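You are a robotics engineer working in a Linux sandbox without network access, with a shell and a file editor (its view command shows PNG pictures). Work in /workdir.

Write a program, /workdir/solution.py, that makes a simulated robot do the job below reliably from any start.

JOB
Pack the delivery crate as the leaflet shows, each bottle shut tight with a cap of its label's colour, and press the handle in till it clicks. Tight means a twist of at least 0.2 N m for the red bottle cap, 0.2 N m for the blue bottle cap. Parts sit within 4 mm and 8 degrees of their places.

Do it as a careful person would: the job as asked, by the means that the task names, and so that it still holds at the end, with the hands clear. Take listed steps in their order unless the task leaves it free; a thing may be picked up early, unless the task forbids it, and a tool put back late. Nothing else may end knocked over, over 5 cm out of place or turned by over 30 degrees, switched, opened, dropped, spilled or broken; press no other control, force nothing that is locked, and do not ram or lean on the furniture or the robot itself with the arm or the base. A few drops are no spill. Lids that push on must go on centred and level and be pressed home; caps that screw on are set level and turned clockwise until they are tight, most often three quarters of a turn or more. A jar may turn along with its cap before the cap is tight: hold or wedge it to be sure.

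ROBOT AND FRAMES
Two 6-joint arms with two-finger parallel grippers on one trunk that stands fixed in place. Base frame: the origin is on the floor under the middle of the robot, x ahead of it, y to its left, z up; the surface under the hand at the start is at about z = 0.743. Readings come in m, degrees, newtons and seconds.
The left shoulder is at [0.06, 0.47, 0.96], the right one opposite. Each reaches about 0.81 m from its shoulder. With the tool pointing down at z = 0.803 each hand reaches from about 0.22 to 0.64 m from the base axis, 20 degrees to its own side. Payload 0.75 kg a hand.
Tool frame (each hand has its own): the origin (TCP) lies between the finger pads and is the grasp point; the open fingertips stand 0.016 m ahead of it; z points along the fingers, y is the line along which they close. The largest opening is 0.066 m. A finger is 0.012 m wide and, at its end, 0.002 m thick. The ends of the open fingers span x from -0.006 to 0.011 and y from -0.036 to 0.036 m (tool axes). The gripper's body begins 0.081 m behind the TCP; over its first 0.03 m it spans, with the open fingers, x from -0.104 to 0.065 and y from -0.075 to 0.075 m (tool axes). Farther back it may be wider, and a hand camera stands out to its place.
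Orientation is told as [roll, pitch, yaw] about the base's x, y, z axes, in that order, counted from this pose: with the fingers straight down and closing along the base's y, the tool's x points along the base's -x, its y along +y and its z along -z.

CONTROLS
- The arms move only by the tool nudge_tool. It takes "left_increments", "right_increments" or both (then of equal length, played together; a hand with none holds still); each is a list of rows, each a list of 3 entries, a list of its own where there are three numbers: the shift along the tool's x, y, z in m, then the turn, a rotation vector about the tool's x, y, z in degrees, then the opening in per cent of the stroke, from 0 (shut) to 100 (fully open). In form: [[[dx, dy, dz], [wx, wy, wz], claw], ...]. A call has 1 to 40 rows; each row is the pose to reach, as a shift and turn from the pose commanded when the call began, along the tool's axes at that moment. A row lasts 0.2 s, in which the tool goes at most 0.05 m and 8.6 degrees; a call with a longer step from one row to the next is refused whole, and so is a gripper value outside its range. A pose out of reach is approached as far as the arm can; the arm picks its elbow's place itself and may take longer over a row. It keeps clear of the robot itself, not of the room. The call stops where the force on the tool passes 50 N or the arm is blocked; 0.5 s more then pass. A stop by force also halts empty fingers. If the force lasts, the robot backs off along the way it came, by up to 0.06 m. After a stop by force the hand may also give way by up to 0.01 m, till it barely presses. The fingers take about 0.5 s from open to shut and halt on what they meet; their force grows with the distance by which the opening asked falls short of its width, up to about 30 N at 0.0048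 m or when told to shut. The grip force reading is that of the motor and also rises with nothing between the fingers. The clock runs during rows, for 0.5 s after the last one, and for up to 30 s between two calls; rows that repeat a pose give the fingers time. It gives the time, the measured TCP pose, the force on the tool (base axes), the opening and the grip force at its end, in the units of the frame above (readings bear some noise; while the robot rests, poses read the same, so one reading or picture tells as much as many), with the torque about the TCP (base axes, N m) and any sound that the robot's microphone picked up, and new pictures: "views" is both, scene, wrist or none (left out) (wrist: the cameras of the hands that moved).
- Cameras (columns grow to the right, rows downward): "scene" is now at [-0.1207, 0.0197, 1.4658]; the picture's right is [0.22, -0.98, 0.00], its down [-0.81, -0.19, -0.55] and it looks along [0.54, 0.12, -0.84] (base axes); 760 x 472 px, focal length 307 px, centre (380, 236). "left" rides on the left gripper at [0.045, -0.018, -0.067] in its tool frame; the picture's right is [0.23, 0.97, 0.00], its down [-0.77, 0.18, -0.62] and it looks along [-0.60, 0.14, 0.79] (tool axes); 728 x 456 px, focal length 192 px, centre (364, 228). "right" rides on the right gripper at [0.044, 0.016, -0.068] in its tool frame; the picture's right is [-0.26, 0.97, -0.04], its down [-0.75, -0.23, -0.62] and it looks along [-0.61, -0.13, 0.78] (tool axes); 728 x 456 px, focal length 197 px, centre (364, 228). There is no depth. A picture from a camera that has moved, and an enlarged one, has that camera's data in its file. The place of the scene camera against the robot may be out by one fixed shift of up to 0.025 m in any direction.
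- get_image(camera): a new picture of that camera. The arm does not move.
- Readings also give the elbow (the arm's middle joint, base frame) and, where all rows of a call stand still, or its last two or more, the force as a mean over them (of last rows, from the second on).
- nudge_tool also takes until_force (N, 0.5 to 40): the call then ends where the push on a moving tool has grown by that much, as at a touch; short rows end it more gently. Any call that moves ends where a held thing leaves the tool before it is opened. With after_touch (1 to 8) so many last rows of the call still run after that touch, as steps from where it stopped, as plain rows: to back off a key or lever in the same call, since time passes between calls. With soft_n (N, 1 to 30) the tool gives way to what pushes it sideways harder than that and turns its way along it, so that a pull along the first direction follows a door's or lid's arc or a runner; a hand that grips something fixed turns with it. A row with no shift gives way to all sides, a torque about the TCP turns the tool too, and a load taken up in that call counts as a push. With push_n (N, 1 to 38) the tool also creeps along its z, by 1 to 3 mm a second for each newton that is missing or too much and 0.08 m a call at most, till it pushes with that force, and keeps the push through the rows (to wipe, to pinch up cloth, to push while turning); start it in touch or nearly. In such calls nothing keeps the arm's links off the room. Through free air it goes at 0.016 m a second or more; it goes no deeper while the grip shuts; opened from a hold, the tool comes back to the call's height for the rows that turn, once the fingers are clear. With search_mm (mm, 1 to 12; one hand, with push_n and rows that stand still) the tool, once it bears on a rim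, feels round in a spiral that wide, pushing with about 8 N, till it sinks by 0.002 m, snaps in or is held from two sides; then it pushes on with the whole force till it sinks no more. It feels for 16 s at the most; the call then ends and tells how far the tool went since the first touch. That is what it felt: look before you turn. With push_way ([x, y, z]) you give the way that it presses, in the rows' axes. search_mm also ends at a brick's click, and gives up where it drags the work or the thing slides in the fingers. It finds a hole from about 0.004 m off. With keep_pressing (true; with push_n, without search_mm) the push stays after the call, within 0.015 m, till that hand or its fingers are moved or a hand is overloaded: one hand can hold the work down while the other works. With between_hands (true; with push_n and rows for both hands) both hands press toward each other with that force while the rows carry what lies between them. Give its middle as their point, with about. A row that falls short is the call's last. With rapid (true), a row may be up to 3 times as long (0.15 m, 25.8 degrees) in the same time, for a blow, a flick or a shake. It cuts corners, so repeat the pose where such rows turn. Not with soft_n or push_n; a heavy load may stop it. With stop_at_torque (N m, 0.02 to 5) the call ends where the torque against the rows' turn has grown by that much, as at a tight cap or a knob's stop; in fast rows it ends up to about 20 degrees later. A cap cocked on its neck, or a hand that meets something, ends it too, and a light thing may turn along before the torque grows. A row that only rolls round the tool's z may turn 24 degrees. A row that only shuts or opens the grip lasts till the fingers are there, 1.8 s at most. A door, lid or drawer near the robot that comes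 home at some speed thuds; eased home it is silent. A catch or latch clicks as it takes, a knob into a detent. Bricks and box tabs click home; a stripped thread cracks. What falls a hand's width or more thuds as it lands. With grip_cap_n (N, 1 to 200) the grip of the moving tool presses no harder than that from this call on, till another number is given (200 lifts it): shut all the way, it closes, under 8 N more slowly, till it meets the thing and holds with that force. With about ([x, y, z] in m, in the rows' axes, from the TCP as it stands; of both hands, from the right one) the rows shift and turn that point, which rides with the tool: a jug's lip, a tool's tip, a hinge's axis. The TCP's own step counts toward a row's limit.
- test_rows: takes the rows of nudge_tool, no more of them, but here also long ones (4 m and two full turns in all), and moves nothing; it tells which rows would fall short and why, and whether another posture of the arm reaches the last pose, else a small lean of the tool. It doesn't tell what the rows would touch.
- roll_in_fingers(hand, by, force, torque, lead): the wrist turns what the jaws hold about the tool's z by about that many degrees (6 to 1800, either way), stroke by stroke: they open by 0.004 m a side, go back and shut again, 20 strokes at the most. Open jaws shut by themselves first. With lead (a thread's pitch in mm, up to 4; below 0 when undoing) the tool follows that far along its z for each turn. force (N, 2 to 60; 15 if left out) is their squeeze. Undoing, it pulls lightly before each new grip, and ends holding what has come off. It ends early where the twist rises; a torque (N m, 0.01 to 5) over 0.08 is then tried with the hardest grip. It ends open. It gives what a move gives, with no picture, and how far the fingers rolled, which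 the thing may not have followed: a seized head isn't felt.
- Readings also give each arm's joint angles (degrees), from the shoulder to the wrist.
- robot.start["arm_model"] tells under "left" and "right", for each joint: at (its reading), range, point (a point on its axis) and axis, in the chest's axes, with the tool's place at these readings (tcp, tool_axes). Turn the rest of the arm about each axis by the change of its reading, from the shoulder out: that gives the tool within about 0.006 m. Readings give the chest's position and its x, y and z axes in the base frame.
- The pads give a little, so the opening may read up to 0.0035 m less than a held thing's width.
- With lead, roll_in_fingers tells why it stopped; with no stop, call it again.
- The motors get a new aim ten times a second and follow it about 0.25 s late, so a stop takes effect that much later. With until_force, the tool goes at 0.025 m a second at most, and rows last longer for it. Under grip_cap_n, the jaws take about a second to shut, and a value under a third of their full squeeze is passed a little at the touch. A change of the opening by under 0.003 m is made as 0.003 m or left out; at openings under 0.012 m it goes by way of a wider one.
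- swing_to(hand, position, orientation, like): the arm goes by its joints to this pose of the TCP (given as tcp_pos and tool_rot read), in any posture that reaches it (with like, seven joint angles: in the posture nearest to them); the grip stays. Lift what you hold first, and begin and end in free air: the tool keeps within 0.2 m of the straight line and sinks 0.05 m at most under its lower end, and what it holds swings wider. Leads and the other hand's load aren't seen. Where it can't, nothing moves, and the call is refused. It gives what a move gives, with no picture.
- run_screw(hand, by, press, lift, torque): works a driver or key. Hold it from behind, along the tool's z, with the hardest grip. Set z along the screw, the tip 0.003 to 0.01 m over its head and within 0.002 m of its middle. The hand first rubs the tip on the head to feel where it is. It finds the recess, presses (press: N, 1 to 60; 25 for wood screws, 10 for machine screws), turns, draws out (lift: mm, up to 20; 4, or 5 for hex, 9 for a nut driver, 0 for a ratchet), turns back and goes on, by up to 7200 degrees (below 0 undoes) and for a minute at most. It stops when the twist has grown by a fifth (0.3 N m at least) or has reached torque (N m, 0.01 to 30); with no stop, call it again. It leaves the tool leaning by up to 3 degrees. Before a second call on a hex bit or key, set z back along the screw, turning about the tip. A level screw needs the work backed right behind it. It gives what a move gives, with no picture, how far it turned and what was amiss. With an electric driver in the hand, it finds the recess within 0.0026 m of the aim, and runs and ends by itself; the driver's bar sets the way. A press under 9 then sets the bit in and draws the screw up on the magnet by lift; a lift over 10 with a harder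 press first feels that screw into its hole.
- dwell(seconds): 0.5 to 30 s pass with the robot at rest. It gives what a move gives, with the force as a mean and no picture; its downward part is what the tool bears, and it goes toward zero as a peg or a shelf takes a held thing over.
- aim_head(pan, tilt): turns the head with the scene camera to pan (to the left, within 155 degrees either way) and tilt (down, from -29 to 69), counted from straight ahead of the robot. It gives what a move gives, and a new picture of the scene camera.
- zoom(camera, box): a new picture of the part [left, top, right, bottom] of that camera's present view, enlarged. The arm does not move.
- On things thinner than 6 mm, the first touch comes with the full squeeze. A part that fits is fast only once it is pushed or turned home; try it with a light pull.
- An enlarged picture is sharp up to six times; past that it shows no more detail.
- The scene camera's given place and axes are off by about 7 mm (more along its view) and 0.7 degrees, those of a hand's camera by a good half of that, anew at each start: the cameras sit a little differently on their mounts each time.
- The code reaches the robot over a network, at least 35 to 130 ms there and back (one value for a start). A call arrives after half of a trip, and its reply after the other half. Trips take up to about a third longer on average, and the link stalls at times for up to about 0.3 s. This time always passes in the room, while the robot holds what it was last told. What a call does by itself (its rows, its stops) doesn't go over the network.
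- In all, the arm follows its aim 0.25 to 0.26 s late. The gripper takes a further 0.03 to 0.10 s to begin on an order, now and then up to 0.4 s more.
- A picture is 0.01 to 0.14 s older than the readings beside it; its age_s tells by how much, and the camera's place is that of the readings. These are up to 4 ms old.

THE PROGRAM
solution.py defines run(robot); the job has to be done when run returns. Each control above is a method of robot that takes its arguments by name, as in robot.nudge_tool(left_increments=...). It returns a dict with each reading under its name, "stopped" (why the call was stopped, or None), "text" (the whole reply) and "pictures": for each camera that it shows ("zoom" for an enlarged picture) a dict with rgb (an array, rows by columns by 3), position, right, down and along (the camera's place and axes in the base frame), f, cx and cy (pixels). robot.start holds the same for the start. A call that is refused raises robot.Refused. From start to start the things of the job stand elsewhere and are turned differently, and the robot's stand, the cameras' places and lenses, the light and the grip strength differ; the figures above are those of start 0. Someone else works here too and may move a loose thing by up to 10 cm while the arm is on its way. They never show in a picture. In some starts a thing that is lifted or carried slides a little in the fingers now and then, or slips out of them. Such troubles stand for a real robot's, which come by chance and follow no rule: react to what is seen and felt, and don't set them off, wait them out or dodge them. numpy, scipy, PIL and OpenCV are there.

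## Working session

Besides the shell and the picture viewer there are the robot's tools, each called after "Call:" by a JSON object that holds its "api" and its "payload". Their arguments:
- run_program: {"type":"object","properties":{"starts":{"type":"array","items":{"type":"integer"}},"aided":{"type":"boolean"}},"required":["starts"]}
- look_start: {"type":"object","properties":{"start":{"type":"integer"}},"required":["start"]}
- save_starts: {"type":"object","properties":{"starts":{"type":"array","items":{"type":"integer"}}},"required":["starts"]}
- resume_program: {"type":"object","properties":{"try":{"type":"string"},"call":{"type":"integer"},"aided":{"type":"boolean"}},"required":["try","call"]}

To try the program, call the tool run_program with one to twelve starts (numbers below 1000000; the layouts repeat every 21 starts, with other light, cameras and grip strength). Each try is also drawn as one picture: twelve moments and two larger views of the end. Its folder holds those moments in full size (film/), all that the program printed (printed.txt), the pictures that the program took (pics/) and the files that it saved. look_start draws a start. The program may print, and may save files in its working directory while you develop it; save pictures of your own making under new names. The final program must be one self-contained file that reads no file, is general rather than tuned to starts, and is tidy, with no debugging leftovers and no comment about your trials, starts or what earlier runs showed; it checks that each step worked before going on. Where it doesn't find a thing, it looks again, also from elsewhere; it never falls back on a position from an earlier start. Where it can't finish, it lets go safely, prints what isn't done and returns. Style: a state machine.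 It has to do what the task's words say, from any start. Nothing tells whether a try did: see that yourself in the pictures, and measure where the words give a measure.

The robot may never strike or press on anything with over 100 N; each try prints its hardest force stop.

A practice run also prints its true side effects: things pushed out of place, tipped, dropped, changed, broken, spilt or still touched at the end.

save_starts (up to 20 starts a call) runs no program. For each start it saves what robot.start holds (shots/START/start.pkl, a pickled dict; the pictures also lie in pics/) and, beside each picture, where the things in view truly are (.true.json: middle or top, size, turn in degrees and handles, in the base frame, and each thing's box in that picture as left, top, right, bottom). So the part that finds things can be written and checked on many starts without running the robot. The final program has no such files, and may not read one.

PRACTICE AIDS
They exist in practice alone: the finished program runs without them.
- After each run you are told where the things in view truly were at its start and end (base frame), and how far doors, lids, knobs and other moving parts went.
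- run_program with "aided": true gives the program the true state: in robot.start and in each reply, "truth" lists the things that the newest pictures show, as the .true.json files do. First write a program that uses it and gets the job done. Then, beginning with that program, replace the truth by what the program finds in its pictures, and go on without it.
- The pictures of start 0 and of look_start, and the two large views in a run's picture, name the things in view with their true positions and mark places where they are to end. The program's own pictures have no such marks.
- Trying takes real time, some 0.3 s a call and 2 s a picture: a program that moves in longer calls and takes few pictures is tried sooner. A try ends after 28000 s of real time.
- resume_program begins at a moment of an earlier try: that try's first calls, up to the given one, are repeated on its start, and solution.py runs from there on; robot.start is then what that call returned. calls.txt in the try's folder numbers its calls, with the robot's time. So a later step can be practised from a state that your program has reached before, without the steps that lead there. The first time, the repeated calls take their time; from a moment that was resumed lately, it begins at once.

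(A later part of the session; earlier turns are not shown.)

```bash
cd /workdir && cat src/planner.py
```

```text
# ---------------------------------------------------------------- planning

@dataclass
class Pinch:
    """Where the pads may take a shape (mm): the point between them, the way they close, the width there, and what speaks against it.

    They may come askew by some degrees; then the thing turns as they close."""
    point: tuple
    way: np.ndarray
    width: float
    cost: float = 0.0
    bite: float = 7.0
    skew: float = 0.0


def around(point, diameter, cost=0.0):
    return [Pinch(point, rot(Z * angle * DEG) @ X, diameter, cost) for angle in range(0, 180, 15)]


BY_THE_EDGES = [Pinch((x, 0, 24), Z, 48, 4 - bite / 4, bite) for x in (-42, -9, 9, 42) for bite in (-0.5, 1.5, 5)]
BY_THE_BELLY = [Pinch((0, 0, z), way, 53.7, 2.5, 4) for z in (48, 68) for way in (X, Y)]
PINCHES = {LONG_DIVIDER: [Pinch((x, 0, z), Y, 6, abs(x) / 80 + (z > 35)) for x in (0, -38, 38) for z in (35, 42)] + BY_THE_EDGES,
           SHORT_DIVIDER: [Pinch((x, 0, z), Y, 6, abs(x) / 80 + (z > 35)) for x in (-24, 24, -36, 36) for z in (35, 42)] + BY_THE_EDGES,
           ICE_PACK: [Pinch((x, 0, z), Y, 25.6, abs(skew) / 10 + abs(x) / 12, skew=skew)
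                      for x, z in ((0, 73), (-12, 76), (12, 76)) for skew in (0, -12, 12, -24, 24, -35, 35)]
           + [Pinch((0, 0, 73), X, 53.6, 0.5 + abs(skew) / 10, skew=skew) for skew in (0, -12, 12)]
           + [Pinch((0, 0, z), way, width, 3, 4) for z in (16, 45) for way, width in ((X, 53.6), (Y, 25.6))],
           HANDLE: [Pinch((0, 0, 161.3), rot(X * lean * DEG) @ Y, 19.7, 0, 14) for lean in range(-30, 31, 15)]
           + [Pinch((x, 0, 161.3), Z, 19.7, 2, 6) for x in (0, -35, 35)] + [Pinch((x, 0, 115), X, 8.5, 2.5, 5) for x in (-91.8, 91.8)],
           CRATE: [Pinch((0, y, 54), Y, 11.4) for y in (-64.2, 64.2)] + [Pinch((x, 0, 49), Y, 29, 1, 5) for x in (-97, 97)]
           + [Pinch((x, y, 54), X, 11.1) for x in (-81.3, 81.3) for y in (-35, 35)],
           **{shape: around((0, 0, 126), 30) + BY_THE_BELLY for shape in BOTTLE.values()},
           **{shape: around((0, 0, 11), 35.4) + around((0, 0, 5), 35.4, 2) for shape in CAP.values()}}
REACH, STANDOFF, CAP_OPENING, DROOP = 0.598, 0.05, 0.05, 0.06
COMMON_GROUND, MEETING_POINT = (0.35, 0.0), np.array([0.30, 0.0, 1.02])


@dataclass(eq=False)
class Grip:
    """A hand's pose in a thing's frame: T as it takes the thing, and held from then on."""
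    arm: Arm
    T: np.ndarray
    held: np.ndarray
    width: float
    cost: float
    opening: float = STROKE


@dataclass
class Carry:
    """A thing, its grip and the frame that it is brought to; there the other hand may take it over."""
    thing: Body
    grip: Grip
    goal: Frame
    cost: float
    onward: object = None


def pinch_point(thing):
    return np.multiply(PINCHES[thing.shape][0].point, MM)


def strain(arm, poses, *rises):
    """What it costs an arm to hold these poses, and so much above them; without bound where it cannot."""
    worst = 0
    for rise in rises:
        q = arm.joints(pose(Z * rise) @ poses)
        room = np.minimum(q - JOINT_LOW, JOINT_HIGH - q)
        cost = np.exp(-np.abs(room) / (12 * DEG)).sum(-1) + 0.2 * q[..., 3] ** 2 + 0.03 * q[..., 5] ** 2
        worst = np.maximum(worst, np.where(room.min(-1) > 0, cost, np.inf))
    return worst + 1.5 * (1 + poses[..., 2, 2])


def backed_off(T, distance):
    return T @ pose(-Z * distance)


def crowding(gap):
    return math.inf if gap < 0.5 * MM else 1.5 * math.exp(-gap / (4 * MM))


def fits_around(thing, grip):
    """Whether the open hand has room for the thing."""
    hand = grip.arm.gripper(Frame(grip.T, thing), STROKE)
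    return grip.width < STROKE - 6 * MM and min(thing.gap(part) for part in hand) > 1 * MM


def can_meet(givers, takers):
    """For each pair of grips, whether one hand may take over from the other: the wrists apart, and the fingers apart or crosswise."""
    A, B = (np.array([grip.held for grip in grips]).reshape(-1, 4, 4) for grips in (givers, takers))
    wrists, tips = (np.linalg.norm((A @ (0, 0, z, 1))[:, None] - B @ (0, 0, z, 1), axis=-1) for z in (-0.1, 0.01))
    two_arms = np.not_equal.outer(*([grip.arm.side == "left" for grip in grips] for grips in (givers, takers)))
    return two_arms & (wrists > 0.14) & ((tips > 0.024) | (wrists > 0.2) & (np.abs(A[..., 1] @ B[..., 1].T) < 0.2))


def cheapest(bounds, checked):
    """Check the entries of a table of least costs in their order, for a while; gives the best carry that the checks yield."""
    best, patience = None, 400
    for index in zip(*np.unravel_index(np.argsort(bounds, axis=None), bounds.shape)):
        if bounds[index] >= (best.cost if best else math.inf) or patience < 0:
            break
        carry = checked(bounds[index], *index)
        if carry:
            patience -= 8 if best else 1
            best = carry if carry.cost < (best.cost if best else math.inf) else best
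    return best


class Planner:
    """Chooses arms, grips and ways through the air."""

    def __init__(self, place):
        self.place, self.failed = place, []

    def grips_for(self, thing):
        grips, angles = [], range(0, 360, 5 if thing.shape in CAP.values() else 10)
        for pinch, sign, angle in itertools.product(PINCHES[thing.shape], (-1, 1), angles):
            way = sign * pinch.way
            along = rot(way * angle * DEG) @ (X if abs(way[2]) > 0.1 else Z)
            hand = pose(rotation=np.c_[np.cross(way, along), way, along]) @ pose(pinch.bite * MM * Z - TIP)
            T, held = (upright(*np.multiply(pinch.point, MM * thing.scale), skew) @ hand for skew in (pinch.skew * DEG, 0))
            lever = norm((thing.point(np.multiply(pinch.point, MM)) - thing.middle)[:2])
            cost = pinch.cost + (230 * lever * thing.shape.mass) ** 2
            grips += [Grip(arm, T, held, pinch.width * MM * thing.scale, cost) for arm in self.place.rig.arms]
        for grip, carry in itertools.product(grips, self.failed):
            grip.cost += 1.5 * (carry.thing.shape is thing.shape and carry.grip.arm is grip.arm and norm(carry.grip.T - grip.T) < 0.4)
        return grips

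    def reaching(self, grips, frames, *rises, taking=False):
        """The strain of each grip on a thing in each frame; without bound where the hand would be in the table."""
        costs, places = np.empty((len(grips), len(frames))), np.array([frame.pose for frame in frames]).reshape(-1, 4, 4)
        corners = np.vstack([part.point(part.shape.corners) for part in self.place.rig.left.gripper(Frame(np.eye(4)), 0.03)])
        for arm in self.place.rig.arms:
            rows = [k for k, grip in enumerate(grips) if grip.arm is arm]
            poses = places @ np.array([grips[k].T if taking else grips[k].held for k in rows]).reshape(-1, 1, 4, 4)
            lowest = (poses[..., 2, :3] @ corners[ConvexHull(corners).vertices].T).min(-1) + poses[..., 2, 3]
            costs[rows] = np.where(lowest > self.place.table.T[2, 3], strain(arm, poses, *rises), np.inf)
        return costs

    def within_reach(self, thing, frames, *rises):
        """The grips that reach a thing in some of the frames, and their costs in each."""
        grips = self.grips_for(thing)
        costs = self.reaching(grips, frames, *rises, taking=thing in frames) + [[grip.cost] for grip in grips]
        rows = np.flatnonzero(np.isfinite(costs).any(1))
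        return [grips[k] for k in rows], costs[rows]

    def hand_gap(self, arm, T, opening, obstacles):
        """The gap around an open hand that comes up to T to take or leave a thing."""
        gap = math.inf
        for distance in (0, 0.02, STANDOFF):
            if gap > 0:
                gap = min(gap, self.place.clearance(arm.gripper(Frame(backed_off(T, distance)), opening), obstacles))
        return gap

    def taking(self, thing, grip, obstacles):
        """The cost of the crowding around a grip; sets the opening to come with."""
        T, best = thing.pose @ grip.T, math.inf
        if fits_around(thing, grip):
            for opening in np.minimum(STROKE, grip.width + np.array([0.024, 0.014, 0.008, 0.036])):
                play = min([(opening - grip.width) / 2] + [thing.gap(part) for part in grip.arm.gripper(Frame(T), opening)[:2]])
                if crowding(play) + 0.1 < best:
                    cost = crowding(play) + crowding(self.hand_gap(grip.arm, T, opening, obstacles))
                    best, grip.opening = min((best, grip.opening), (cost, opening))
        return best

    def leaving(self, thing, grip, frame):
        obstacles = [other for other in self.place.obstacles() if not other.rides_on(thing)]
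        return crowding(self.hand_gap(grip.arm, frame.pose @ grip.held, grip.width + 0.008, obstacles))

    def play(self, arm):
        """By how much a hand opens to let go: as far as there is room, since a thing may cling to a pad."""
        plays = (play for play in (0.026, 0.02) if self.hand_gap(arm, arm.hand.T, arm.width + play, self.place.obstacles()) > 4 * MM)
        return next(plays, 0.012)

    def free_grips(self, thing, obstacles):
        """Some grips that reach a thing among these obstacles, the easiest first."""
        grips, costs = self.within_reach(thing, [thing], 0, 0.03)
        return (grips[k] for k in np.argsort(costs[:, 0])[:400] if self.taking(thing, grips[k], obstacles) < 1.5)

    def carry(self, thing, goals, drop, extra_costs=0.0):
        """The best way to bring a thing plumb down by drop into one of the goal frames, or None."""
        grips, costs = self.within_reach(thing, [thing], 0, 0.03)
        taking = functools.cache(lambda g: self.taking(thing, grips[g], self.place.obstacles(thing)))

        def checked(cost, g, k):
            return taking(g) < math.inf and Carry(thing, grips[g], goals[k], cost + taking(g) + self.leaving(thing, grips[g], goals[k]))

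        return cheapest(costs + self.reaching(grips, goals, 0, drop) + extra_costs, checked)

    def meeting_spots(self, thing):
        """Frames for a thing in the air between the arms, over the table; and their tolls."""
        point = MEETING_POINT + X * max(0, 0.09 - self.place.inside_edge(MEETING_POINT))
        spots = [Body(thing.shape, pose(point, R) @ pose(-thing.shape.middle * thing.scale), scale=thing.scale)
                 for R in Rotation.random(600, random_state=0).as_matrix()]
        return spots, np.array([crowding(self.place.clearance([spot], self.place.obstacles(thing), 0.03) - 0.012) for spot in spots])

    def relay(self, thing, goals, drop, handovers, holder=None):
        """The best way to one of the goals with a change of grip on the table, or with one or two from hand to hand; or None."""
        def changes(givers, takers):
            there, onward = (0.4 * self.reaching(grips, spots, 0) if handovers else self.reaching(grips, spots, 0, 0.03)
                             for grips in (givers, takers))
            least = np.array([(row + tolls + onward).min(1, initial=math.inf) for row in there]).reshape(len(givers), len(takers))
            return there, onward, np.where(can_meet(givers, takers), least, np.inf) if handovers else least

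        def checked(_, g, h):
            goal, s = goals[puts[h].argmin()], (there[g] + onward[h] + tolls).argmin()
            cost = takes[g, 0] + there[g, s] + tolls[s] + onward[h, s] + puts[h].min() + 1
            cost += (0 if holder else taking(g)) + (0 if handovers == 2 else leaving(seconds[h], goal))
            if cost == math.inf:
                return None
            change = leaving(firsts[g], spots[s]) + leaving(seconds[h], spots[s])
            tolls[s] += min(change, 3) / 10
            if not handovers:
                return Carry(thing, firsts[g], spots[s], cost + change)
            seconds[h].opening = min(STROKE, seconds[h].width + 0.024)
            giver = firsts[g].arm.gripper(Frame(firsts[g].held, spots[s]), firsts[g].width + 0.02)
            change += 3 * crowding(self.hand_gap(seconds[h].arm, spots[s].pose @ seconds[h].T, seconds[h].opening, giver) - 6 * MM)
            return fits_around(thing, seconds[h]) and Carry(thing, firsts[g], spots[s], cost + change, Carry(thing, seconds[h], goal, 0))

        spots, tolls = self.meeting_spots(thing) if handovers else self.place.free_spots(thing, pinch_point(thing), COMMON_GROUND)
        firsts, takes = ([holder], np.zeros((1, 1))) if holder else self.within_reach(thing, [thing], 0, 0.03)
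        seconds, puts = self.within_reach(thing, goals, 0, drop)
        if handovers == 2:
            lasts, seconds = seconds, [grip for grip in self.grips_for(thing)[::3] if fits_around(thing, grip)]
            puts = (changes(seconds, lasts)[2] + puts.min(1) + [[grip.cost] for grip in seconds]).min(1, initial=math.inf, keepdims=True)
        taking = functools.cache(lambda g: self.taking(thing, firsts[g], self.place.obstacles(thing)))
        leaving = functools.cache(lambda grip, frame: self.leaving(thing, grip, frame))
        there, onward, least = changes(firsts, seconds)
        carry = cheapest(least + takes + puts.min(1), checked)
        if carry and handovers == 2:
            carry.onward = self.relay(thing, goals, drop, 1, carry.onward.grip)
            return carry.onward and carry
        return carry

    def shift_crate(self, thing):
        """The best way to move the crate a little farther from a thing, or None."""
        crate, spots = self.place.crate, self.place.crate_shifts()
        gains = np.array([spot.gap(thing, 0.3) for spot in spots]) - crate.gap(thing, 0.3)
        return self.carry(crate, spots, 0, np.where(gains > 5 * MM, -80 * gains, np.inf))

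    def set_aside(self, thing, avoided):
        """The best way to bring a thing onto a free spot away from some bodies, or None."""
        spots, tolls = self.place.free_spots(thing, pinch_point(thing), np.add(COMMON_GROUND, (0, 0.5 * thing.middle[1])))
        apart = np.array([min(norm((spot.pose[:3, 3] - body.middle)[:2]) - body.radius for body in avoided) for spot in spots])
        return self.carry(thing, spots, 0.02, tolls + 8 * np.exp(-apart / 0.06))

    def make_room(self, thing, movable):
        """A carry that takes away one of the fewest movable things that keep the hands from a thing, or None."""
        options, obstacles = [], self.place.obstacles(thing)
        for grip in self.free_grips(thing, [body for body in obstacles if not any(map(body.rides_on, movable))]):
            hands = [Frame(backed_off(thing.pose @ grip.T, distance)) for distance in (0, 0.02, STANDOFF)]
            room = [part for hand in hands for part in grip.arm.gripper(hand, grip.width + 0.014)]
            near = [body for body in obstacles if min(body.gap(part) for part in room) < 5 * MM]
            options.append(([other for other in movable if any(body.rides_on(other) for body in near)], room))
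        for blockers, room in sorted(options, key=lambda option: len(option[0]))[:8]:
            for other in blockers:
                if carry := self.shift_crate(thing) if other.shape is CRATE else self.set_aside(other, room):
                    return carry
        return None

    def fetch(self, thing):
        """The best way to bring a thing onto a spot near both arms, or None."""
        spots, tolls = self.place.free_spots(thing, thing.shape.middle, COMMON_GROUND)
        far = [max(norm(apply(spot.pose, thing.shape.middle) - arm.shoulder) for arm in self.place.rig.arms) for spot in spots]
        return self.carry(thing, spots, 0.02, tolls + 50 * np.maximum(0, np.subtract(far, 0.56)))

    def put_back(self, arm, origin):
        """A way to put a held thing down on a free spot, else in the frame that it came from."""
        thing, held = arm.load, inverse(arm.load.T)
        grip = Grip(arm, held, held, arm.width + 3 * MM, 0)
        spots, tolls = self.place.free_spots(thing, pinch_point(thing), np.add(COMMON_GROUND, (0, 0.4 * arm.shoulder[1])))
        spots.append(origin)
        carry = cheapest(self.reaching([grip], spots, 0, 0.02)[0] + np.r_[tolls, 2 * LYING_TOLL],
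                         lambda cost, k: Carry(thing, grip, spots[k], cost + self.leaving(thing, grip, spots[k])))
        if not carry:
            raise Setback(f"there is no place to put the {thing.shape.name} down")
        return carry

    def stroke(self, cap):
        """An arm, its hand's first pose from a cap's middle and the degrees of a clockwise stroke: as long and as upright as can be."""
        best, point = (math.inf, None), cap.point(pinch_point(cap))
        for tilt, sign, arm in itertools.product((0, 10, 15, 20, 25, 30, 35, 40, 45), (1, -1), self.place.rig.arms):
            if tilt / 15 + 0.7 >= best[0]:
                break
            turns = np.array([pose(rotation=tool_axes(-heading * DEG, sign * tilt * DEG)) @ pose(-PAD) for heading in range(0, 360, 10)])
            poses, obstacles = pose(point) @ turns, self.place.obstacles(cap, cap.parent)
            costs, rolls = strain(arm, poses, 0, 0.025), arm.joints(poses)[:, 5]
            for k in np.flatnonzero(np.isfinite(costs)):
                costs[k] += crowding(self.place.clearance(arm.gripper(Frame(poses[k]), CAP_OPENING), obstacles) - 3 * MM)
            for first, count in itertools.product(range(36), range(4, 19)):
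                rows = (first + np.arange(count + 1)) % 36
                cost = tilt / 15 + 12 / count + costs[rows].max()
                if cost < best[0] and np.abs(np.diff(rolls[rows])).max() < 1:
                    best = cost, arm, turns[first], 10 * count
        if best[1] is None:
            raise Setback(f"no hand can turn the {cap.shape.name}")
        return best[1:]

    def push(self, thing, point, opening):
        """An arm, and the pose in a thing's frame in which its fingertips, astride its x, rest on a point of it."""
        leans = itertools.product(range(-60, 61, 10), range(-20, 21, 10), (0, math.pi))
        touches = np.array([pose(point, rot(X * aside * DEG) @ tool_axes(heading, tilt * DEG)) @ pose(-TIP)
                            for tilt, aside, heading in leans])
        options = [(cost + 2 * abs(touch[1, 2]), arm, touch) for arm in self.place.rig.arms
                   for cost, touch in zip(strain(arm, thing.pose @ touches, -0.02, 0.02), touches)]
        for cost, arm, touch in sorted(options, key=lambda option: option[0]):
            if cost < math.inf and self.hand_gap(arm, thing.pose @ touch, opening, self.place.obstacles(thing)) > 4 * MM:
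                return arm, touch
        raise Setback(f"no hand can press the {thing.shape.name}")

    def gap_at(self, arm, q, obstacles):
        hand = Frame(arm.tool(q))
        movers = arm.gripper(hand, max(arm.width, arm.opening)) + arm.limbs(q)[1:]
        if arm.load:
            movers.append(Body(arm.load.shape, arm.load.T, hand, arm.load.scale))
        return self.place.clearance(movers, obstacles)

    def lift_off(self, arm):
        """Poses that lift a load. One that may be too far out for the shoulder is first drawn in low, where the table can help."""
        def is_free(T):
            return strain(arm, T, 0) < math.inf and self.gap_at(arm, arm.joints(T), obstacles) >= room

        start, obstacles = shifted(arm.hand.T, 0.01 * Z), self.place.obstacles(arm.load)
        room = min(8 * MM, self.gap_at(arm, arm.joints(start), obstacles))
        poses, inward = [start], unit((arm.shoulder - start[:3, 3]) * (1, 1, 0))
        if room > 2 * MM and arm.torques(arm.q)[1] > EASY_TORQUE:
            for way in (rot(Z * heading * DEG) @ inward for heading in range(-75, 76, 15)):
                poses += itertools.takewhile(is_free, (shifted(start, way * distance * MM) for distance in range(10, 121, 10)))
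        best = min(poses, key=lambda T: max(arm.torques(arm.joints(T))[1], EASY_TORQUE) + 2 * norm(T - start))
        return [start, best] * (best is not start) + [shifted(best, 0.015 * Z)]

    def landing(self, arm):
        """The hand's pose, plumb under the present one, in which it or its load first meets something."""
        T, obstacles = arm.hand.T, self.place.obstacles(arm.load)
        while self.gap_at(arm, arm.joints(T), obstacles) > 0:
            T = shifted(T, -2 * MM * Z)
        return T

    def route(self, arm, end):
        """Joint angles that lead the arm through free air to those of end, with as much room around it as there is."""
        for room, sidestep in ((12, False), (7, False), (12, True), (7, True), (3, False), (3, True)):
            if path := self.route_with(arm, end, room * MM, sidestep):
                return path
        raise Setback(f"the {arm.side} arm has no free way")

    def route_with(self, arm, end, room, sidestep):
        """A low route that keeps this room except near its ends; or None. Bottles stay upright, and a divider's far end may droop."""
        def rising(q, level, retreat):
            """Corners from q up to a level: plumb as far as the arm reaches, then toward the shoulder."""
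            T = arm.tool(q)
            wrist = apply(T, -HAND * Z) - arm.linkage.base
            radius, rise = norm(wrist[:2]), max(0, level - T[2, 3])
            plumb = np.clip(math.sqrt(max(0, REACH ** 2 - radius ** 2)) - wrist[2], 0, rise)
            needed = max(0, radius - math.sqrt(REACH ** 2 - (wrist[2] + rise) ** 2))
            moves = (plumb, 0), (rise, needed), (rise, max(needed, min(retreat, radius - 0.25)))
            return [arm.joints(shifted(T, Z * up - unit(wrist * (1, 1, 0)) * back)) for up, back in moves]

        obstacles, legs = self.place.obstacles(arm.load) + self.place.rig.other(arm).parts(), {}
        ends = [(arm.tool(q)[:3, 3], self.gap_at(arm, q, obstacles)) for q in (arm.q, end)]
        may_spill = arm.load and arm.load.shape in BOTTLE.values() and lean_of(arm.load.pose) < 12 * DEG

        def is_free(q):
            wanted = min(gap - 4.5 * MM + room / 4 + 0.08 * norm((arm.tool(q)[:3, 3] - point) * (1, 1, 0.1)) for point, gap in ends)
            tipped = may_spill and lean_of(arm.tool(q) @ arm.load.T) > 15 * DEG
            return not tipped and self.gap_at(arm, q, obstacles) >= min(wanted, room)

        def leg(a, b):
            key = tuple(np.r_[a, b].round(4))
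            if key not in legs:
                legs[key] = None
                for move in (arm.swing, arm.sweep):
                    steps = move(a, b, 0.012)
                    if steps and all(is_free(q) for k in (2, 0, 1, 3) for q in steps[k::4]):
                        legs[key] = steps[::-3][::-1] + [b]
                        break
            return legs[key]

        def through(first, corners, last):
            corners = [first, *np.clip(corners, JOINT_LOW - 2 * DEG, JOINT_HIGH + 2 * DEG), last]
            pairs = [(a, b) for a, b in zip(corners, corners[1:]) if np.abs(a - b).max() > 1e-4]
            return all(leg(a, b) for a, b in pairs) and ([q for a, b in pairs for q in leg(a, b)] or [last])

        def in_the_open(q):
            """Joint angles level with q and near it, from which the arm can rise."""
            for distance, heading in itertools.product((0, 0.03, 0.06, 0.1), range(0, 360, 45)):
                aside = arm.joints(shifted(arm.tool(q), rot(Z * heading * DEG) @ X * distance))
                *corners, top = rising(aside, arm.tool(q)[2, 3] + 0.14, 0)
                if through(q, [aside] + corners, top):
                    return aside
            return q

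        def over(level, retreat):
            corners = rising(first, level, retreat) + rising(last, level, retreat)[::-1]
            return through(arm.q, [first] * sidestep + corners + [last] * sidestep, end)

        lowest, may_droop = min(point[2] for point, _ in ends), arm.load and arm.load.shape in DIVIDERS
        first, last = (in_the_open(q) if sidestep else q for q in (arm.q, end))
        for retreat, level in itertools.product((0, 0.08, 0.2), np.arange(lowest, max(1.15, lowest + 0.1), 0.02)):
            if path := over(level, retreat):
                return may_droop and over(max(level, arm.tool(end)[2, 3]) + DROOP, retreat) or path
        return None
```

```bash
cd /workdir && pkill -f dmc.py; cat src/job.py
```

```text
# ---------------------------------------------------------------- the job

PATIENCE, RETRY_SHIFTS = 6, (0, 0.8, 1.6, 0, -0.8, 1.2, 0.4)
TIGHT, CAP_PITCH, HOLD_DOWN = 0.2, 3 * MM, 12
TROUBLES = Setback, ArithmeticError, IndexError, ValueError


@dataclass(eq=False)
class Seat:
    """A place that the leaflet shows: in mm on the crate or on another seat's thing, and how deep the part goes in."""
    shape: Shape
    at: tuple
    yaw: float
    depth: float
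    drop: float
    host: object = None
    thing: Body = None
    done: bool = False
    rounds: int = 0


def leaflet():
    """The leaflet's steps in their order, each with its seats."""
    bottles = [Seat(BOTTLE[colour], (48 * end, 30.8 * s, FLOOR), 0, 56, 105) for colour, end in ((RED, -1), (BLUE, 1)) for s in (-1, 1)]
    return [[Seat(LONG_DIVIDER, (0, 0, FLOOR), 0, 56, 72)],
            [Seat(SHORT_DIVIDER, (17 * s, 0, FLOOR), 90 * DEG, 56, 72) for s in (-1, 1)],
            [Seat(ICE_PACK, (0, 30.8 * s, FLOOR), 90 * DEG, 56, 72) for s in (-1, 1)],
            bottles,
            [Seat(CAP[bottle.shape.colour], (0, 0, 127), 0, 11, 30, bottle) for bottle in bottles],
            [Seat(HANDLE, (0, 0, 27.5), 0, 38, 58)]]


def slip_spread(shape, first=False):
    """How a held thing may lie off its supposed pose, in the tool's axes."""
    flat = np.r_[3 * MM, 0.3 * MM * first, 3 * MM, 0.6 * DEG * first, 4 * DEG, 0.4 * DEG * first]
    return flat if shape in DIVIDERS else np.maximum(flat, loose(0.5 * MM, 2 * DEG))


class Job:
    """The state machine. Each state is a method that gives the next one."""

    def __init__(self, robot):
        self.rig = Rig(robot)
        self.place = Workplace(self.rig)
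        self.planner = Planner(self.place)
        self.steps, self.seat, self.carry, self.origin = leaflet(), None, None, None
        self.seats, self.giving_up, self.unfound = sum(self.steps, []), False, set()
        self.tries, self.skid = 0, np.zeros(3)

    @property
    def arm(self):
        return self.carry.grip.arm

    @property
    def mm(self):
        return MM * self.place.crate.scale

    def host_of(self, seat):
        return seat.host.thing if seat.host else self.place.crate

    def goals_for(self, seat):
        count = seat.shape.symmetry or 24
        return [Frame(upright(*np.multiply(seat.at, self.mm), seat.yaw + 2 * math.pi * k / count), self.host_of(seat))
                for k in range(count)]

    def loose_things(self, shape):
        return [thing for thing in self.place.all_of(shape) if all(thing is not seat.thing for seat in self.seats)]

    def travel(self, arm, q):
        arm.trim = np.eye(4)
        arm.follow(self.planner.route(arm, q))

    def park(self, arm):
        if not arm.at_home:
            self.travel(arm, arm.home)
            if not arm.load:
                arm.set_jaws(STROKE)

    def hand_at(self, height, shift=0.0, dip=0.0):
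        """The hand's pose that holds the load so high over its goal, shifted and dipping toward the goal's x."""
        return shifted(self.carry.goal.pose, Z * height) @ pose(X * shift, rot(Y * dip)) @ inverse(self.arm.load.T)

    def load_offset(self):
        return step_to(self.carry.goal.pose, self.carry.thing.pose)

    def run(self, state):
        setbacks = collections.Counter()
        while state:
            try:
                state = state()
            except TROUBLES as setback:
                print(f"{state.__name__}: {setback}")
                setbacks[self.seat] += 1
                self.planner.failed += [self.carry] * (state in (self.grasp, self.bring, self.enter, self.sink))
                self.giving_up = setbacks[self.seat] >= PATIENCE
                state = self.recover if setbacks[self.seat] < PATIENCE + 3 else self.abandon

    def survey(self):
        for arm in self.rig.arms:
            arm.follow(arm.sweep(arm.q, arm.home))
        self.place.survey()
        return self.plan

    def unblocking(self, thing):
        """A carry that takes away a small thing or the crate to make room around a thing, or None."""
        movable = [other for shape in SMALL_THINGS for other in self.loose_things(shape) if other is not thing]
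        return self.planner.make_room(thing, movable + [self.place.crate])

    def clearing(self):
        """A carry that frees a cap which would be hard to take once the bottles stand in the crate, or None."""
        place, planner = self.place, self.planner
        if any(seat.thing for seat in self.steps[3]):
            return None
        bottles = [Body(seat.shape, self.goals_for(seat)[0].T, place.crate, place.crate.scale) for seat in self.steps[3]]
        for cap in self.loose_things(CAP[RED]) + self.loose_things(CAP[BLUE]):
            later = [thing for thing in place.obstacles(cap) if thing.shape not in (ICE_PACK, *DIVIDERS, *BOTTLE.values())]
            hemmed_in = len(list(itertools.islice(planner.free_grips(cap, later + bottles), 4))) < 4
            if hemmed_in and (carry := planner.set_aside(cap, [place.crate]) or self.unblocking(cap)):
                return carry
        return None

    def filling(self, seat, things):
        """The best carry that fills a seat with one of the things or brings one nearer to it, or None."""
        planner, aim = self.planner, (self.goals_for(seat), seat.drop * self.mm)
        small = seat.shape in SMALL_THINGS
        carries = [planner.carry(thing, *aim, LYING_TOLL * (small and lean_of(thing.pose) > 20 * DEG)) for thing in things]
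        if not any(carry and carry.cost < 4 for carry in carries):
            carries += [planner.relay(thing, *aim, int(not small or lean_of(thing.pose) > 2.5)) for thing in things]
        for handovers in (1, 2):
            if not any(carries) and seat.shape not in BOTTLE.values():
                carries = [planner.relay(thing, *aim, handovers) for thing in things]
        if not any(carries):
            carries = [planner.fetch(thing) or self.unblocking(thing) for thing in things]
        return min(filter(None, carries), key=lambda carry: carry.cost, default=None)

    def plan(self):
        seats = next(filter(None, ([seat for seat in step if not seat.done] for step in self.steps)), None)
        if not seats or self.giving_up:
            return self.inspect
        self.seat = max(seats, key=lambda seat: bool(seat.thing) + min(norm(self.goals_for(seat)[0].pose[:3, 3] - arm.shoulder)
                                                                       for arm in self.rig.arms))
        if self.seat.thing:
            return self.tighten if self.seat.host else self.press
        self.place.take_stock(self.place.glance())
        if set(self.place.missing()) - self.unfound:
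            return self.search
        if strays := self.place.strays():
            fitting = [thing for thing in strays if thing.shape is self.seat.shape]
            self.carry = self.filling(self.seat, fitting) or self.planner.set_aside(strays[0], [self.place.crate])
        else:
            self.carry = self.clearing() or self.filling(self.seat, self.loose_things(self.seat.shape))
        self.seat.rounds += 1
        if not self.carry or self.seat.rounds > 2 * PATIENCE:
            raise Setback(f"no hand can bring the {self.seat.shape.name}")
        return self.approach

    def search(self):
        for arm in self.rig.arms:
            self.park(arm)
        for effort in range(4):
            if self.place.missing() and (effort < 2 or self.seat.shape in self.place.missing()):
                self.place.search(effort)
        self.unfound = set(self.place.missing())
        if not self.loose_things(self.seat.shape):
            self.unfound = set()
            raise Setback(f"the {self.seat.shape.name} is not in sight")
        return self.plan

    def approach(self):
        arm, thing, grip = self.arm, self.carry.thing, self.carry.grip
        other = self.rig.other(arm)
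        if not other.load:
            self.park(other)
            arm.relax()
        arm.opening = grip.opening
        self.travel(arm, arm.joints(backed_off(thing.pose @ grip.T, STANDOFF)))
        level = not other.load and np.abs(thing.pose[2, :3]).max() > math.cos(1 * DEG)
        turn = 3 * DEG * (thing.shape.symmetry > 0 or abs(thing.pose[2, 2]) < 0.5)
        before = thing.skin
        if self.place.sight(arm, thing, sliding(3 * MM, turn, 0.5 * MM) if level else loose(2 * MM, 2 * DEG)) < 0.45:
            if not other.load and thing is not self.place.crate:
                self.place.lose(thing)
            raise Setback(f"the {thing.shape.name} is not where it was")
        return self.grasp if other.load or np.abs(thing.skin - before).max() < 5 * MM else self.plan

    def grasp(self):
        arm, thing, grip = self.arm, self.carry.thing, self.carry.grip
        T, giver = thing.pose @ grip.T, self.rig.other(arm)
        if not giver.load:
            self.origin = Frame(inverse(self.place.table.T) @ thing.pose, self.place.table)
        arm.glide(backed_off(T, 0.03), T, speed=0.04)
        if not -4.5 * MM < arm.set_jaws(0) - grip.width < 2.5 * MM + 0.012 * (thing.shape is ICE_PACK):
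            raise Setback(f"the fingers missed the {thing.shape.name}")
        thing.put(T @ inverse(grip.held), arm.hand)
        thing.T[1, 3] -= apply(thing.T @ grip.held, PAD)[1]
        arm.load, arm.load_width = thing, arm.width
        if thing is self.place.crate:
            return self.slide
        if giver.load:
            self.let_go(giver, 0.02)
            self.park(giver)
        else:
            arm.glide(*self.planner.lift_off(arm), speed=0.05)
        arm.load_width = arm.width
        if self.place.sight(arm, thing, slip_spread(thing.shape, True)) < 0.35:
            raise Setback(f"the {thing.shape.name} does not show in the fingers")
        askew = norm((apply(thing.pose @ grip.held, PAD) - apply(arm.hand.T, PAD))[:2]) > 5.5 * MM
        if askew and thing.shape in BOTTLE.values() and lean_of(self.origin.pose) < 5 * DEG:
            self.carry.goal = self.origin
            return self.set_down
        return self.bring

    def slide(self):
        """Draw the crate over the table, as it may be too heavy to lift; then make up for what the arm has given."""
        arm, goal = self.arm, self.hand_at(0)
        with contextlib.suppress(Setback):
            arm.glide(goal, speed=0.02)
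            arm.glide(shifted(goal, (goal - arm.hand.T)[:3, 3] * (1, 1, 0)), speed=0.02)
        return self.release

    def bring(self):
        if self.carry.onward:
            self.travel(self.arm, self.arm.joints(self.hand_at(0)))
            self.carry = self.carry.onward
            return self.approach
        self.check_reach(0, self.depth)
        self.travel(self.arm, self.arm.joints(self.hand_at(self.hover)))
        self.tries, self.rig.clicked = 0, False
        return self.enter if self.depth else self.set_down

    @property
    def depth(self):
        return self.seat.depth * self.mm if self.carry.goal.rides_on(self.place.crate) else 0.0

    @property
    def hover(self):
        return self.depth + 16 * MM

    def check_reach(self, *heights):
        if not all(self.arm.reaches(self.hand_at(height)) for height in heights):
            raise Setback(f"the {self.arm.load.shape.name} cannot be put there as it lies in the fingers")

    def look_at_load(self):
        self.place.sight(self.arm, self.arm.load, slip_spread(self.arm.load.shape), *[self.place.crate] * bool(self.depth))
        self.check_reach(0)

    def again(self, state, trouble):
        self.tries += 1
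        if self.tries >= len(RETRY_SHIFTS):
            raise Setback(f"the {self.carry.thing.shape.name} {trouble}")
        return state

    def set_down(self):
        self.look_at_load()
        self.arm.glide(self.hand_at(0), speed=0.02)
        self.arm.glide(self.hand_at(-1 * MM), speed=0.002, press=3)
        return self.release

    def foot_height(self):
        """How high the highest corner of the load's foot is over the goal."""
        load = self.carry.thing
        foot = load.shape.corners[load.shape.corners[:, 2] < load.shape.low[2] + 1 * MM]
        return load.point(foot)[:, 2].max() - self.carry.goal.pose[2, 3]

    def enter(self):
        """Bring the load's foot past the rim; where it skids over the rim instead, aim to the other side next time.

        A divider turns in the fingers if its far end catches, so that end leads, clear of its wall."""
        arm, depth = self.arm, self.depth
        self.look_at_load()
        far_end = -math.copysign(arm.load.shape in DIVIDERS, apply(inverse(arm.load.T), PAD)[0])

        def at(height, lead):
            dip = 2.5 * MM * lead * far_end
            T = self.hand_at(depth + height * MM + abs(dip), -1.6 * MM * lead * far_end, dip / arm.load.shape.high[0])
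            return shifted(T, -self.skid * RETRY_SHIFTS[self.tries] * MM)

        arm.hover_at(at(10, 1), 0.012)
        arm.hover_at(at(3, 1), 0.012)
        arm.glide(at(-5, 1), at(-7, 0.5), at(-11, 0), speed=0.012)
        self.look_at_load()
        if self.foot_height() < depth - 4.5 * MM:
            return self.sink
        self.skid = unit(self.load_offset()[:3] * (1, 1, 0))
        arm.glide(shifted(arm.hand.T, 0.015 * Z), self.hand_at(self.hover), speed=0.04)
        return self.again(self.enter, "catches on the rim")

    def sink(self):
        """Lower the load in steps till it bears on its seat."""
        arm = self.arm
        for height in np.linspace(self.load_offset()[2], 0, 2 + int(max(0, self.load_offset()[2]) / 0.016))[1:]:
            arm.glide(self.hand_at(height), speed=0.025)
            if self.load_offset()[2] > height + 6 * MM:
                break
        else:
            arm.glide(self.hand_at(-2 * MM), speed=0.005, press=4)
            arm.lean(0)
        self.look_at_load()
        if self.foot_height() < 3 * MM:
            return self.release
        arm.glide(shifted(self.hand_at(self.foot_height() + 5 * MM), rot(Z * 2.4 * self.tries) @ X * 1.5 * MM), speed=0.02)
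        return self.again(self.sink, "does not go home")

    def let_go(self, arm, play):
        arm.load = None
        arm.follow([arm.q])
        arm.set_jaws(arm.width + play)
        arm.glide(backed_off(arm.hand.T, STANDOFF), speed=0.06)

    def release(self):
        arm, thing, goal = self.arm, self.carry.thing, self.carry.goal
        thing.put(shifted(goal.pose, Z * max(0, self.load_offset()[2])) if self.depth else self.place.laid_down(thing), goal.parent)
        self.let_go(arm, self.planner.play(arm))
        if self.depth:
            self.seat.thing, self.seat.done = thing, thing.shape in (ICE_PACK, *DIVIDERS, *BOTTLE.values())
            self.check_seat(arm)
        else:
            self.place.sight(arm, thing, sliding(3 * MM, 3 * DEG))
        return self.plan

    @property
    def sunk(self):
        """How far the present seat's thing has gone down from where it was set."""
        return self.goals_for(self.seat)[0].T[2, 3] - self.seat.thing.T[2, 3]

    def tighten(self):
        """Screw a cap down stroke by stroke, leaning on it toward the end so that the crate stays put.

        It is tight when the twist is far over the mark, or over it while the pads slip or the crate turns."""
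        cap = self.seat.thing
        arm, first, stroke = self.planner.stroke(cap)

        def at(angle, rise=0.0):
            return pose(cap.point(pinch_point(cap)) + Z * rise, rot(-Z * angle * DEG)) @ first

        def turn(start, end, pitch=0.0, press=0.0):
            angles = np.linspace(start, end, 2 + int(abs(end - start) / 8))[1:]
            arm.follow([arm.joints(at(angle, -pitch * (0.3 + angle / 360))) for angle in angles], press)
            return arm.twist

        self.park(self.rig.other(arm))
        arm.opening = CAP_OPENING
        self.travel(arm, arm.joints(at(0, 0.025)))
        self.check_seat(arm)
        arm.glide(at(0), speed=0.03)
        crate, friction, turned, stiff, tight = self.place.crate.pose, [], 0, [], False
        while not tight:
            if turned > 900:
                raise Setback(f"the {cap.shape.name} does not get tight")
            friction.append(turn(0, 5))
            if abs(arm.set_jaws(0) - 35 * self.mm) > 4 * MM:
                raise Setback(f"the fingers missed the {cap.shape.name}")
            angle, twist = 5, 0
            while angle < stroke and not tight:
                pace = 5 if stiff or twist > 0.6 * TIGHT else 12 if turned > 330 or self.sunk > 2.8 * MM else 30
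                step = min(stroke - angle, pace)
                twist = turn(angle, angle + step, CAP_PITCH, HOLD_DOWN * (pace < 30)) - np.mean(friction)
                angle, turned = angle + step, turned + step
                if twist > 1.15 * TIGHT:
                    stiff.append(twist)
                    self.check_seat(arm)
                    tight = twist > 2.5 * TIGHT or len(stiff) > 9 or step_to(crate, self.place.crate.pose)[5] < -2.5 * DEG
            if arm.press:
                arm.lean(0)
            arm.set_jaws(max(CAP_OPENING, arm.width + self.planner.play(arm)))
            self.check_seat(arm)
            arm.opening = CAP_OPENING
            if not tight:
                friction.append(-turn(angle, 0))
        arm.glide(at(angle, 0.025), speed=0.05)
        if self.sunk < 1.2 * MM and turned < 250:
            raise Setback(f"the {cap.shape.name} binds before it is down")
        print(f"the {cap.shape.name} is tight at {max(stiff):.2f} N m")
        self.seat.done = True
        return self.plan

    def press(self):
        """Lean on the handle's bar with the fingertips, harder and harder, till it clicks."""
        handle = self.seat.thing
        arm, touch = self.planner.push(handle, Z * 169.8 * self.mm, 0.01)
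        self.park(self.rig.other(arm))
        arm.opening = 0.01
        self.travel(arm, arm.joints(shifted(handle.pose @ touch, 0.02 * Z)))
        self.check_seat(arm)
        for height in (8 * MM, 0):
            arm.glide(shifted(handle.pose @ touch, Z * height), speed=0.02)
        for force in range(10, 43, 4):
            clicked = self.rig.clicked
            arm.lean(force)
            if clicked or norm(step_to(handle.pose @ touch, arm.hand.T)[:3]) > 0.012:
                break
        arm.lean(0)
        arm.glide(shifted(arm.hand.T, 0.025 * Z), speed=0.04)
        self.check_seat(arm)
        self.seat.done = self.rig.clicked or self.sunk > 0.65 * MM and force > 40
        if not self.seat.done:
            raise Setback("the handle did not click")
        print("the handle has clicked in" if self.rig.clicked else "the handle is down at its stop, though no click was heard")
        return self.plan

    def check_seat(self, arm):
        """Look at the thing in the present seat. Where it is gone or stands proud, the seat counts as empty again."""
        seat, thing = self.seat, self.seat.thing
        shown = self.place.sight(arm, thing, sliding(0.7 * MM, 0.6 * DEG, 2.5 * MM), self.place.crate)
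        offset = thing.pose[:3, 3] - self.goals_for(seat)[0].pose[:3, 3]
        if shown < 0.3 or offset[2] > 4 * MM or norm(offset) > (10 if seat.host else 5) * MM:
            seat.thing, seat.done = None, False
            if shown < 0.3:
                self.place.lose(thing)
            raise Setback(f"the {thing.shape.name} does not sit in its place")

    def touch_down(self, arm):
        """Lower the load till it bears on whatever lies under it."""
        for T in line_between(arm.hand.T, self.planner.landing(arm), 0.01):
            arm.glide(T, speed=0.03)
            if arm.hand.T[2, 3] > T[2, 3] + 4 * MM:
                return

    def still_holds(self, arm):
        """Whether the load is in the fingers as it was. One that has caught there otherwise is lowered, to be let go."""
        if arm.set_jaws(0) < 2.5 * MM:
            return False
        if abs(arm.width - arm.load_width) < 4 * MM and self.place.sight(arm, arm.load, 2 * slip_spread(arm.load.shape, True)) > 0.5:
            return True
        self.touch_down(arm)
        return False

    def recover(self):
        """After a setback: take the empty hands away, and put down what is still held."""
        if self.place.ground is None:
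            return self.report if self.giving_up else self.survey
        for arm in self.rig.arms:
            if arm.load and not self.still_holds(arm):
                self.place.lose(arm.load)
                arm.load = None
            if not arm.load and not arm.at_home:
                arm.set_jaws(min(STROKE, arm.width + 0.012))
                arm.glide(backed_off(arm.hand.T, 0.02), speed=0.05)
                self.park(arm)
        for arm in self.rig.arms:
            if arm.load:
                self.carry = self.planner.put_back(arm, self.origin)
                return self.bring
        return self.plan

    def abandon(self):
        """The last resort: put down what is held where it is, and take the hands away."""
        for arm in self.rig.arms:
            with contextlib.suppress(*TROUBLES):
                if arm.load:
                    self.touch_down(arm)
            with contextlib.suppress(*TROUBLES):
                if not arm.at_home or arm.load:
                    self.let_go(arm, 0.012)
        return self.report

    def inspect(self):
        """With the hands clear, look once more at the parts that show."""
        for arm in self.rig.arms:
            self.park(arm)
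        for self.seat in self.steps[4] + self.steps[5]:
            if self.seat.done:
                self.check_seat(self.rig.left)
        return self.report

    def report(self):
        undone = [seat.shape.name for seat in self.seats if not seat.done]
        print("not done: " + ", ".join(undone) if undone else "the crate is packed")


def run(robot):
    job = Job(robot)
    job.run(job.survey)
```

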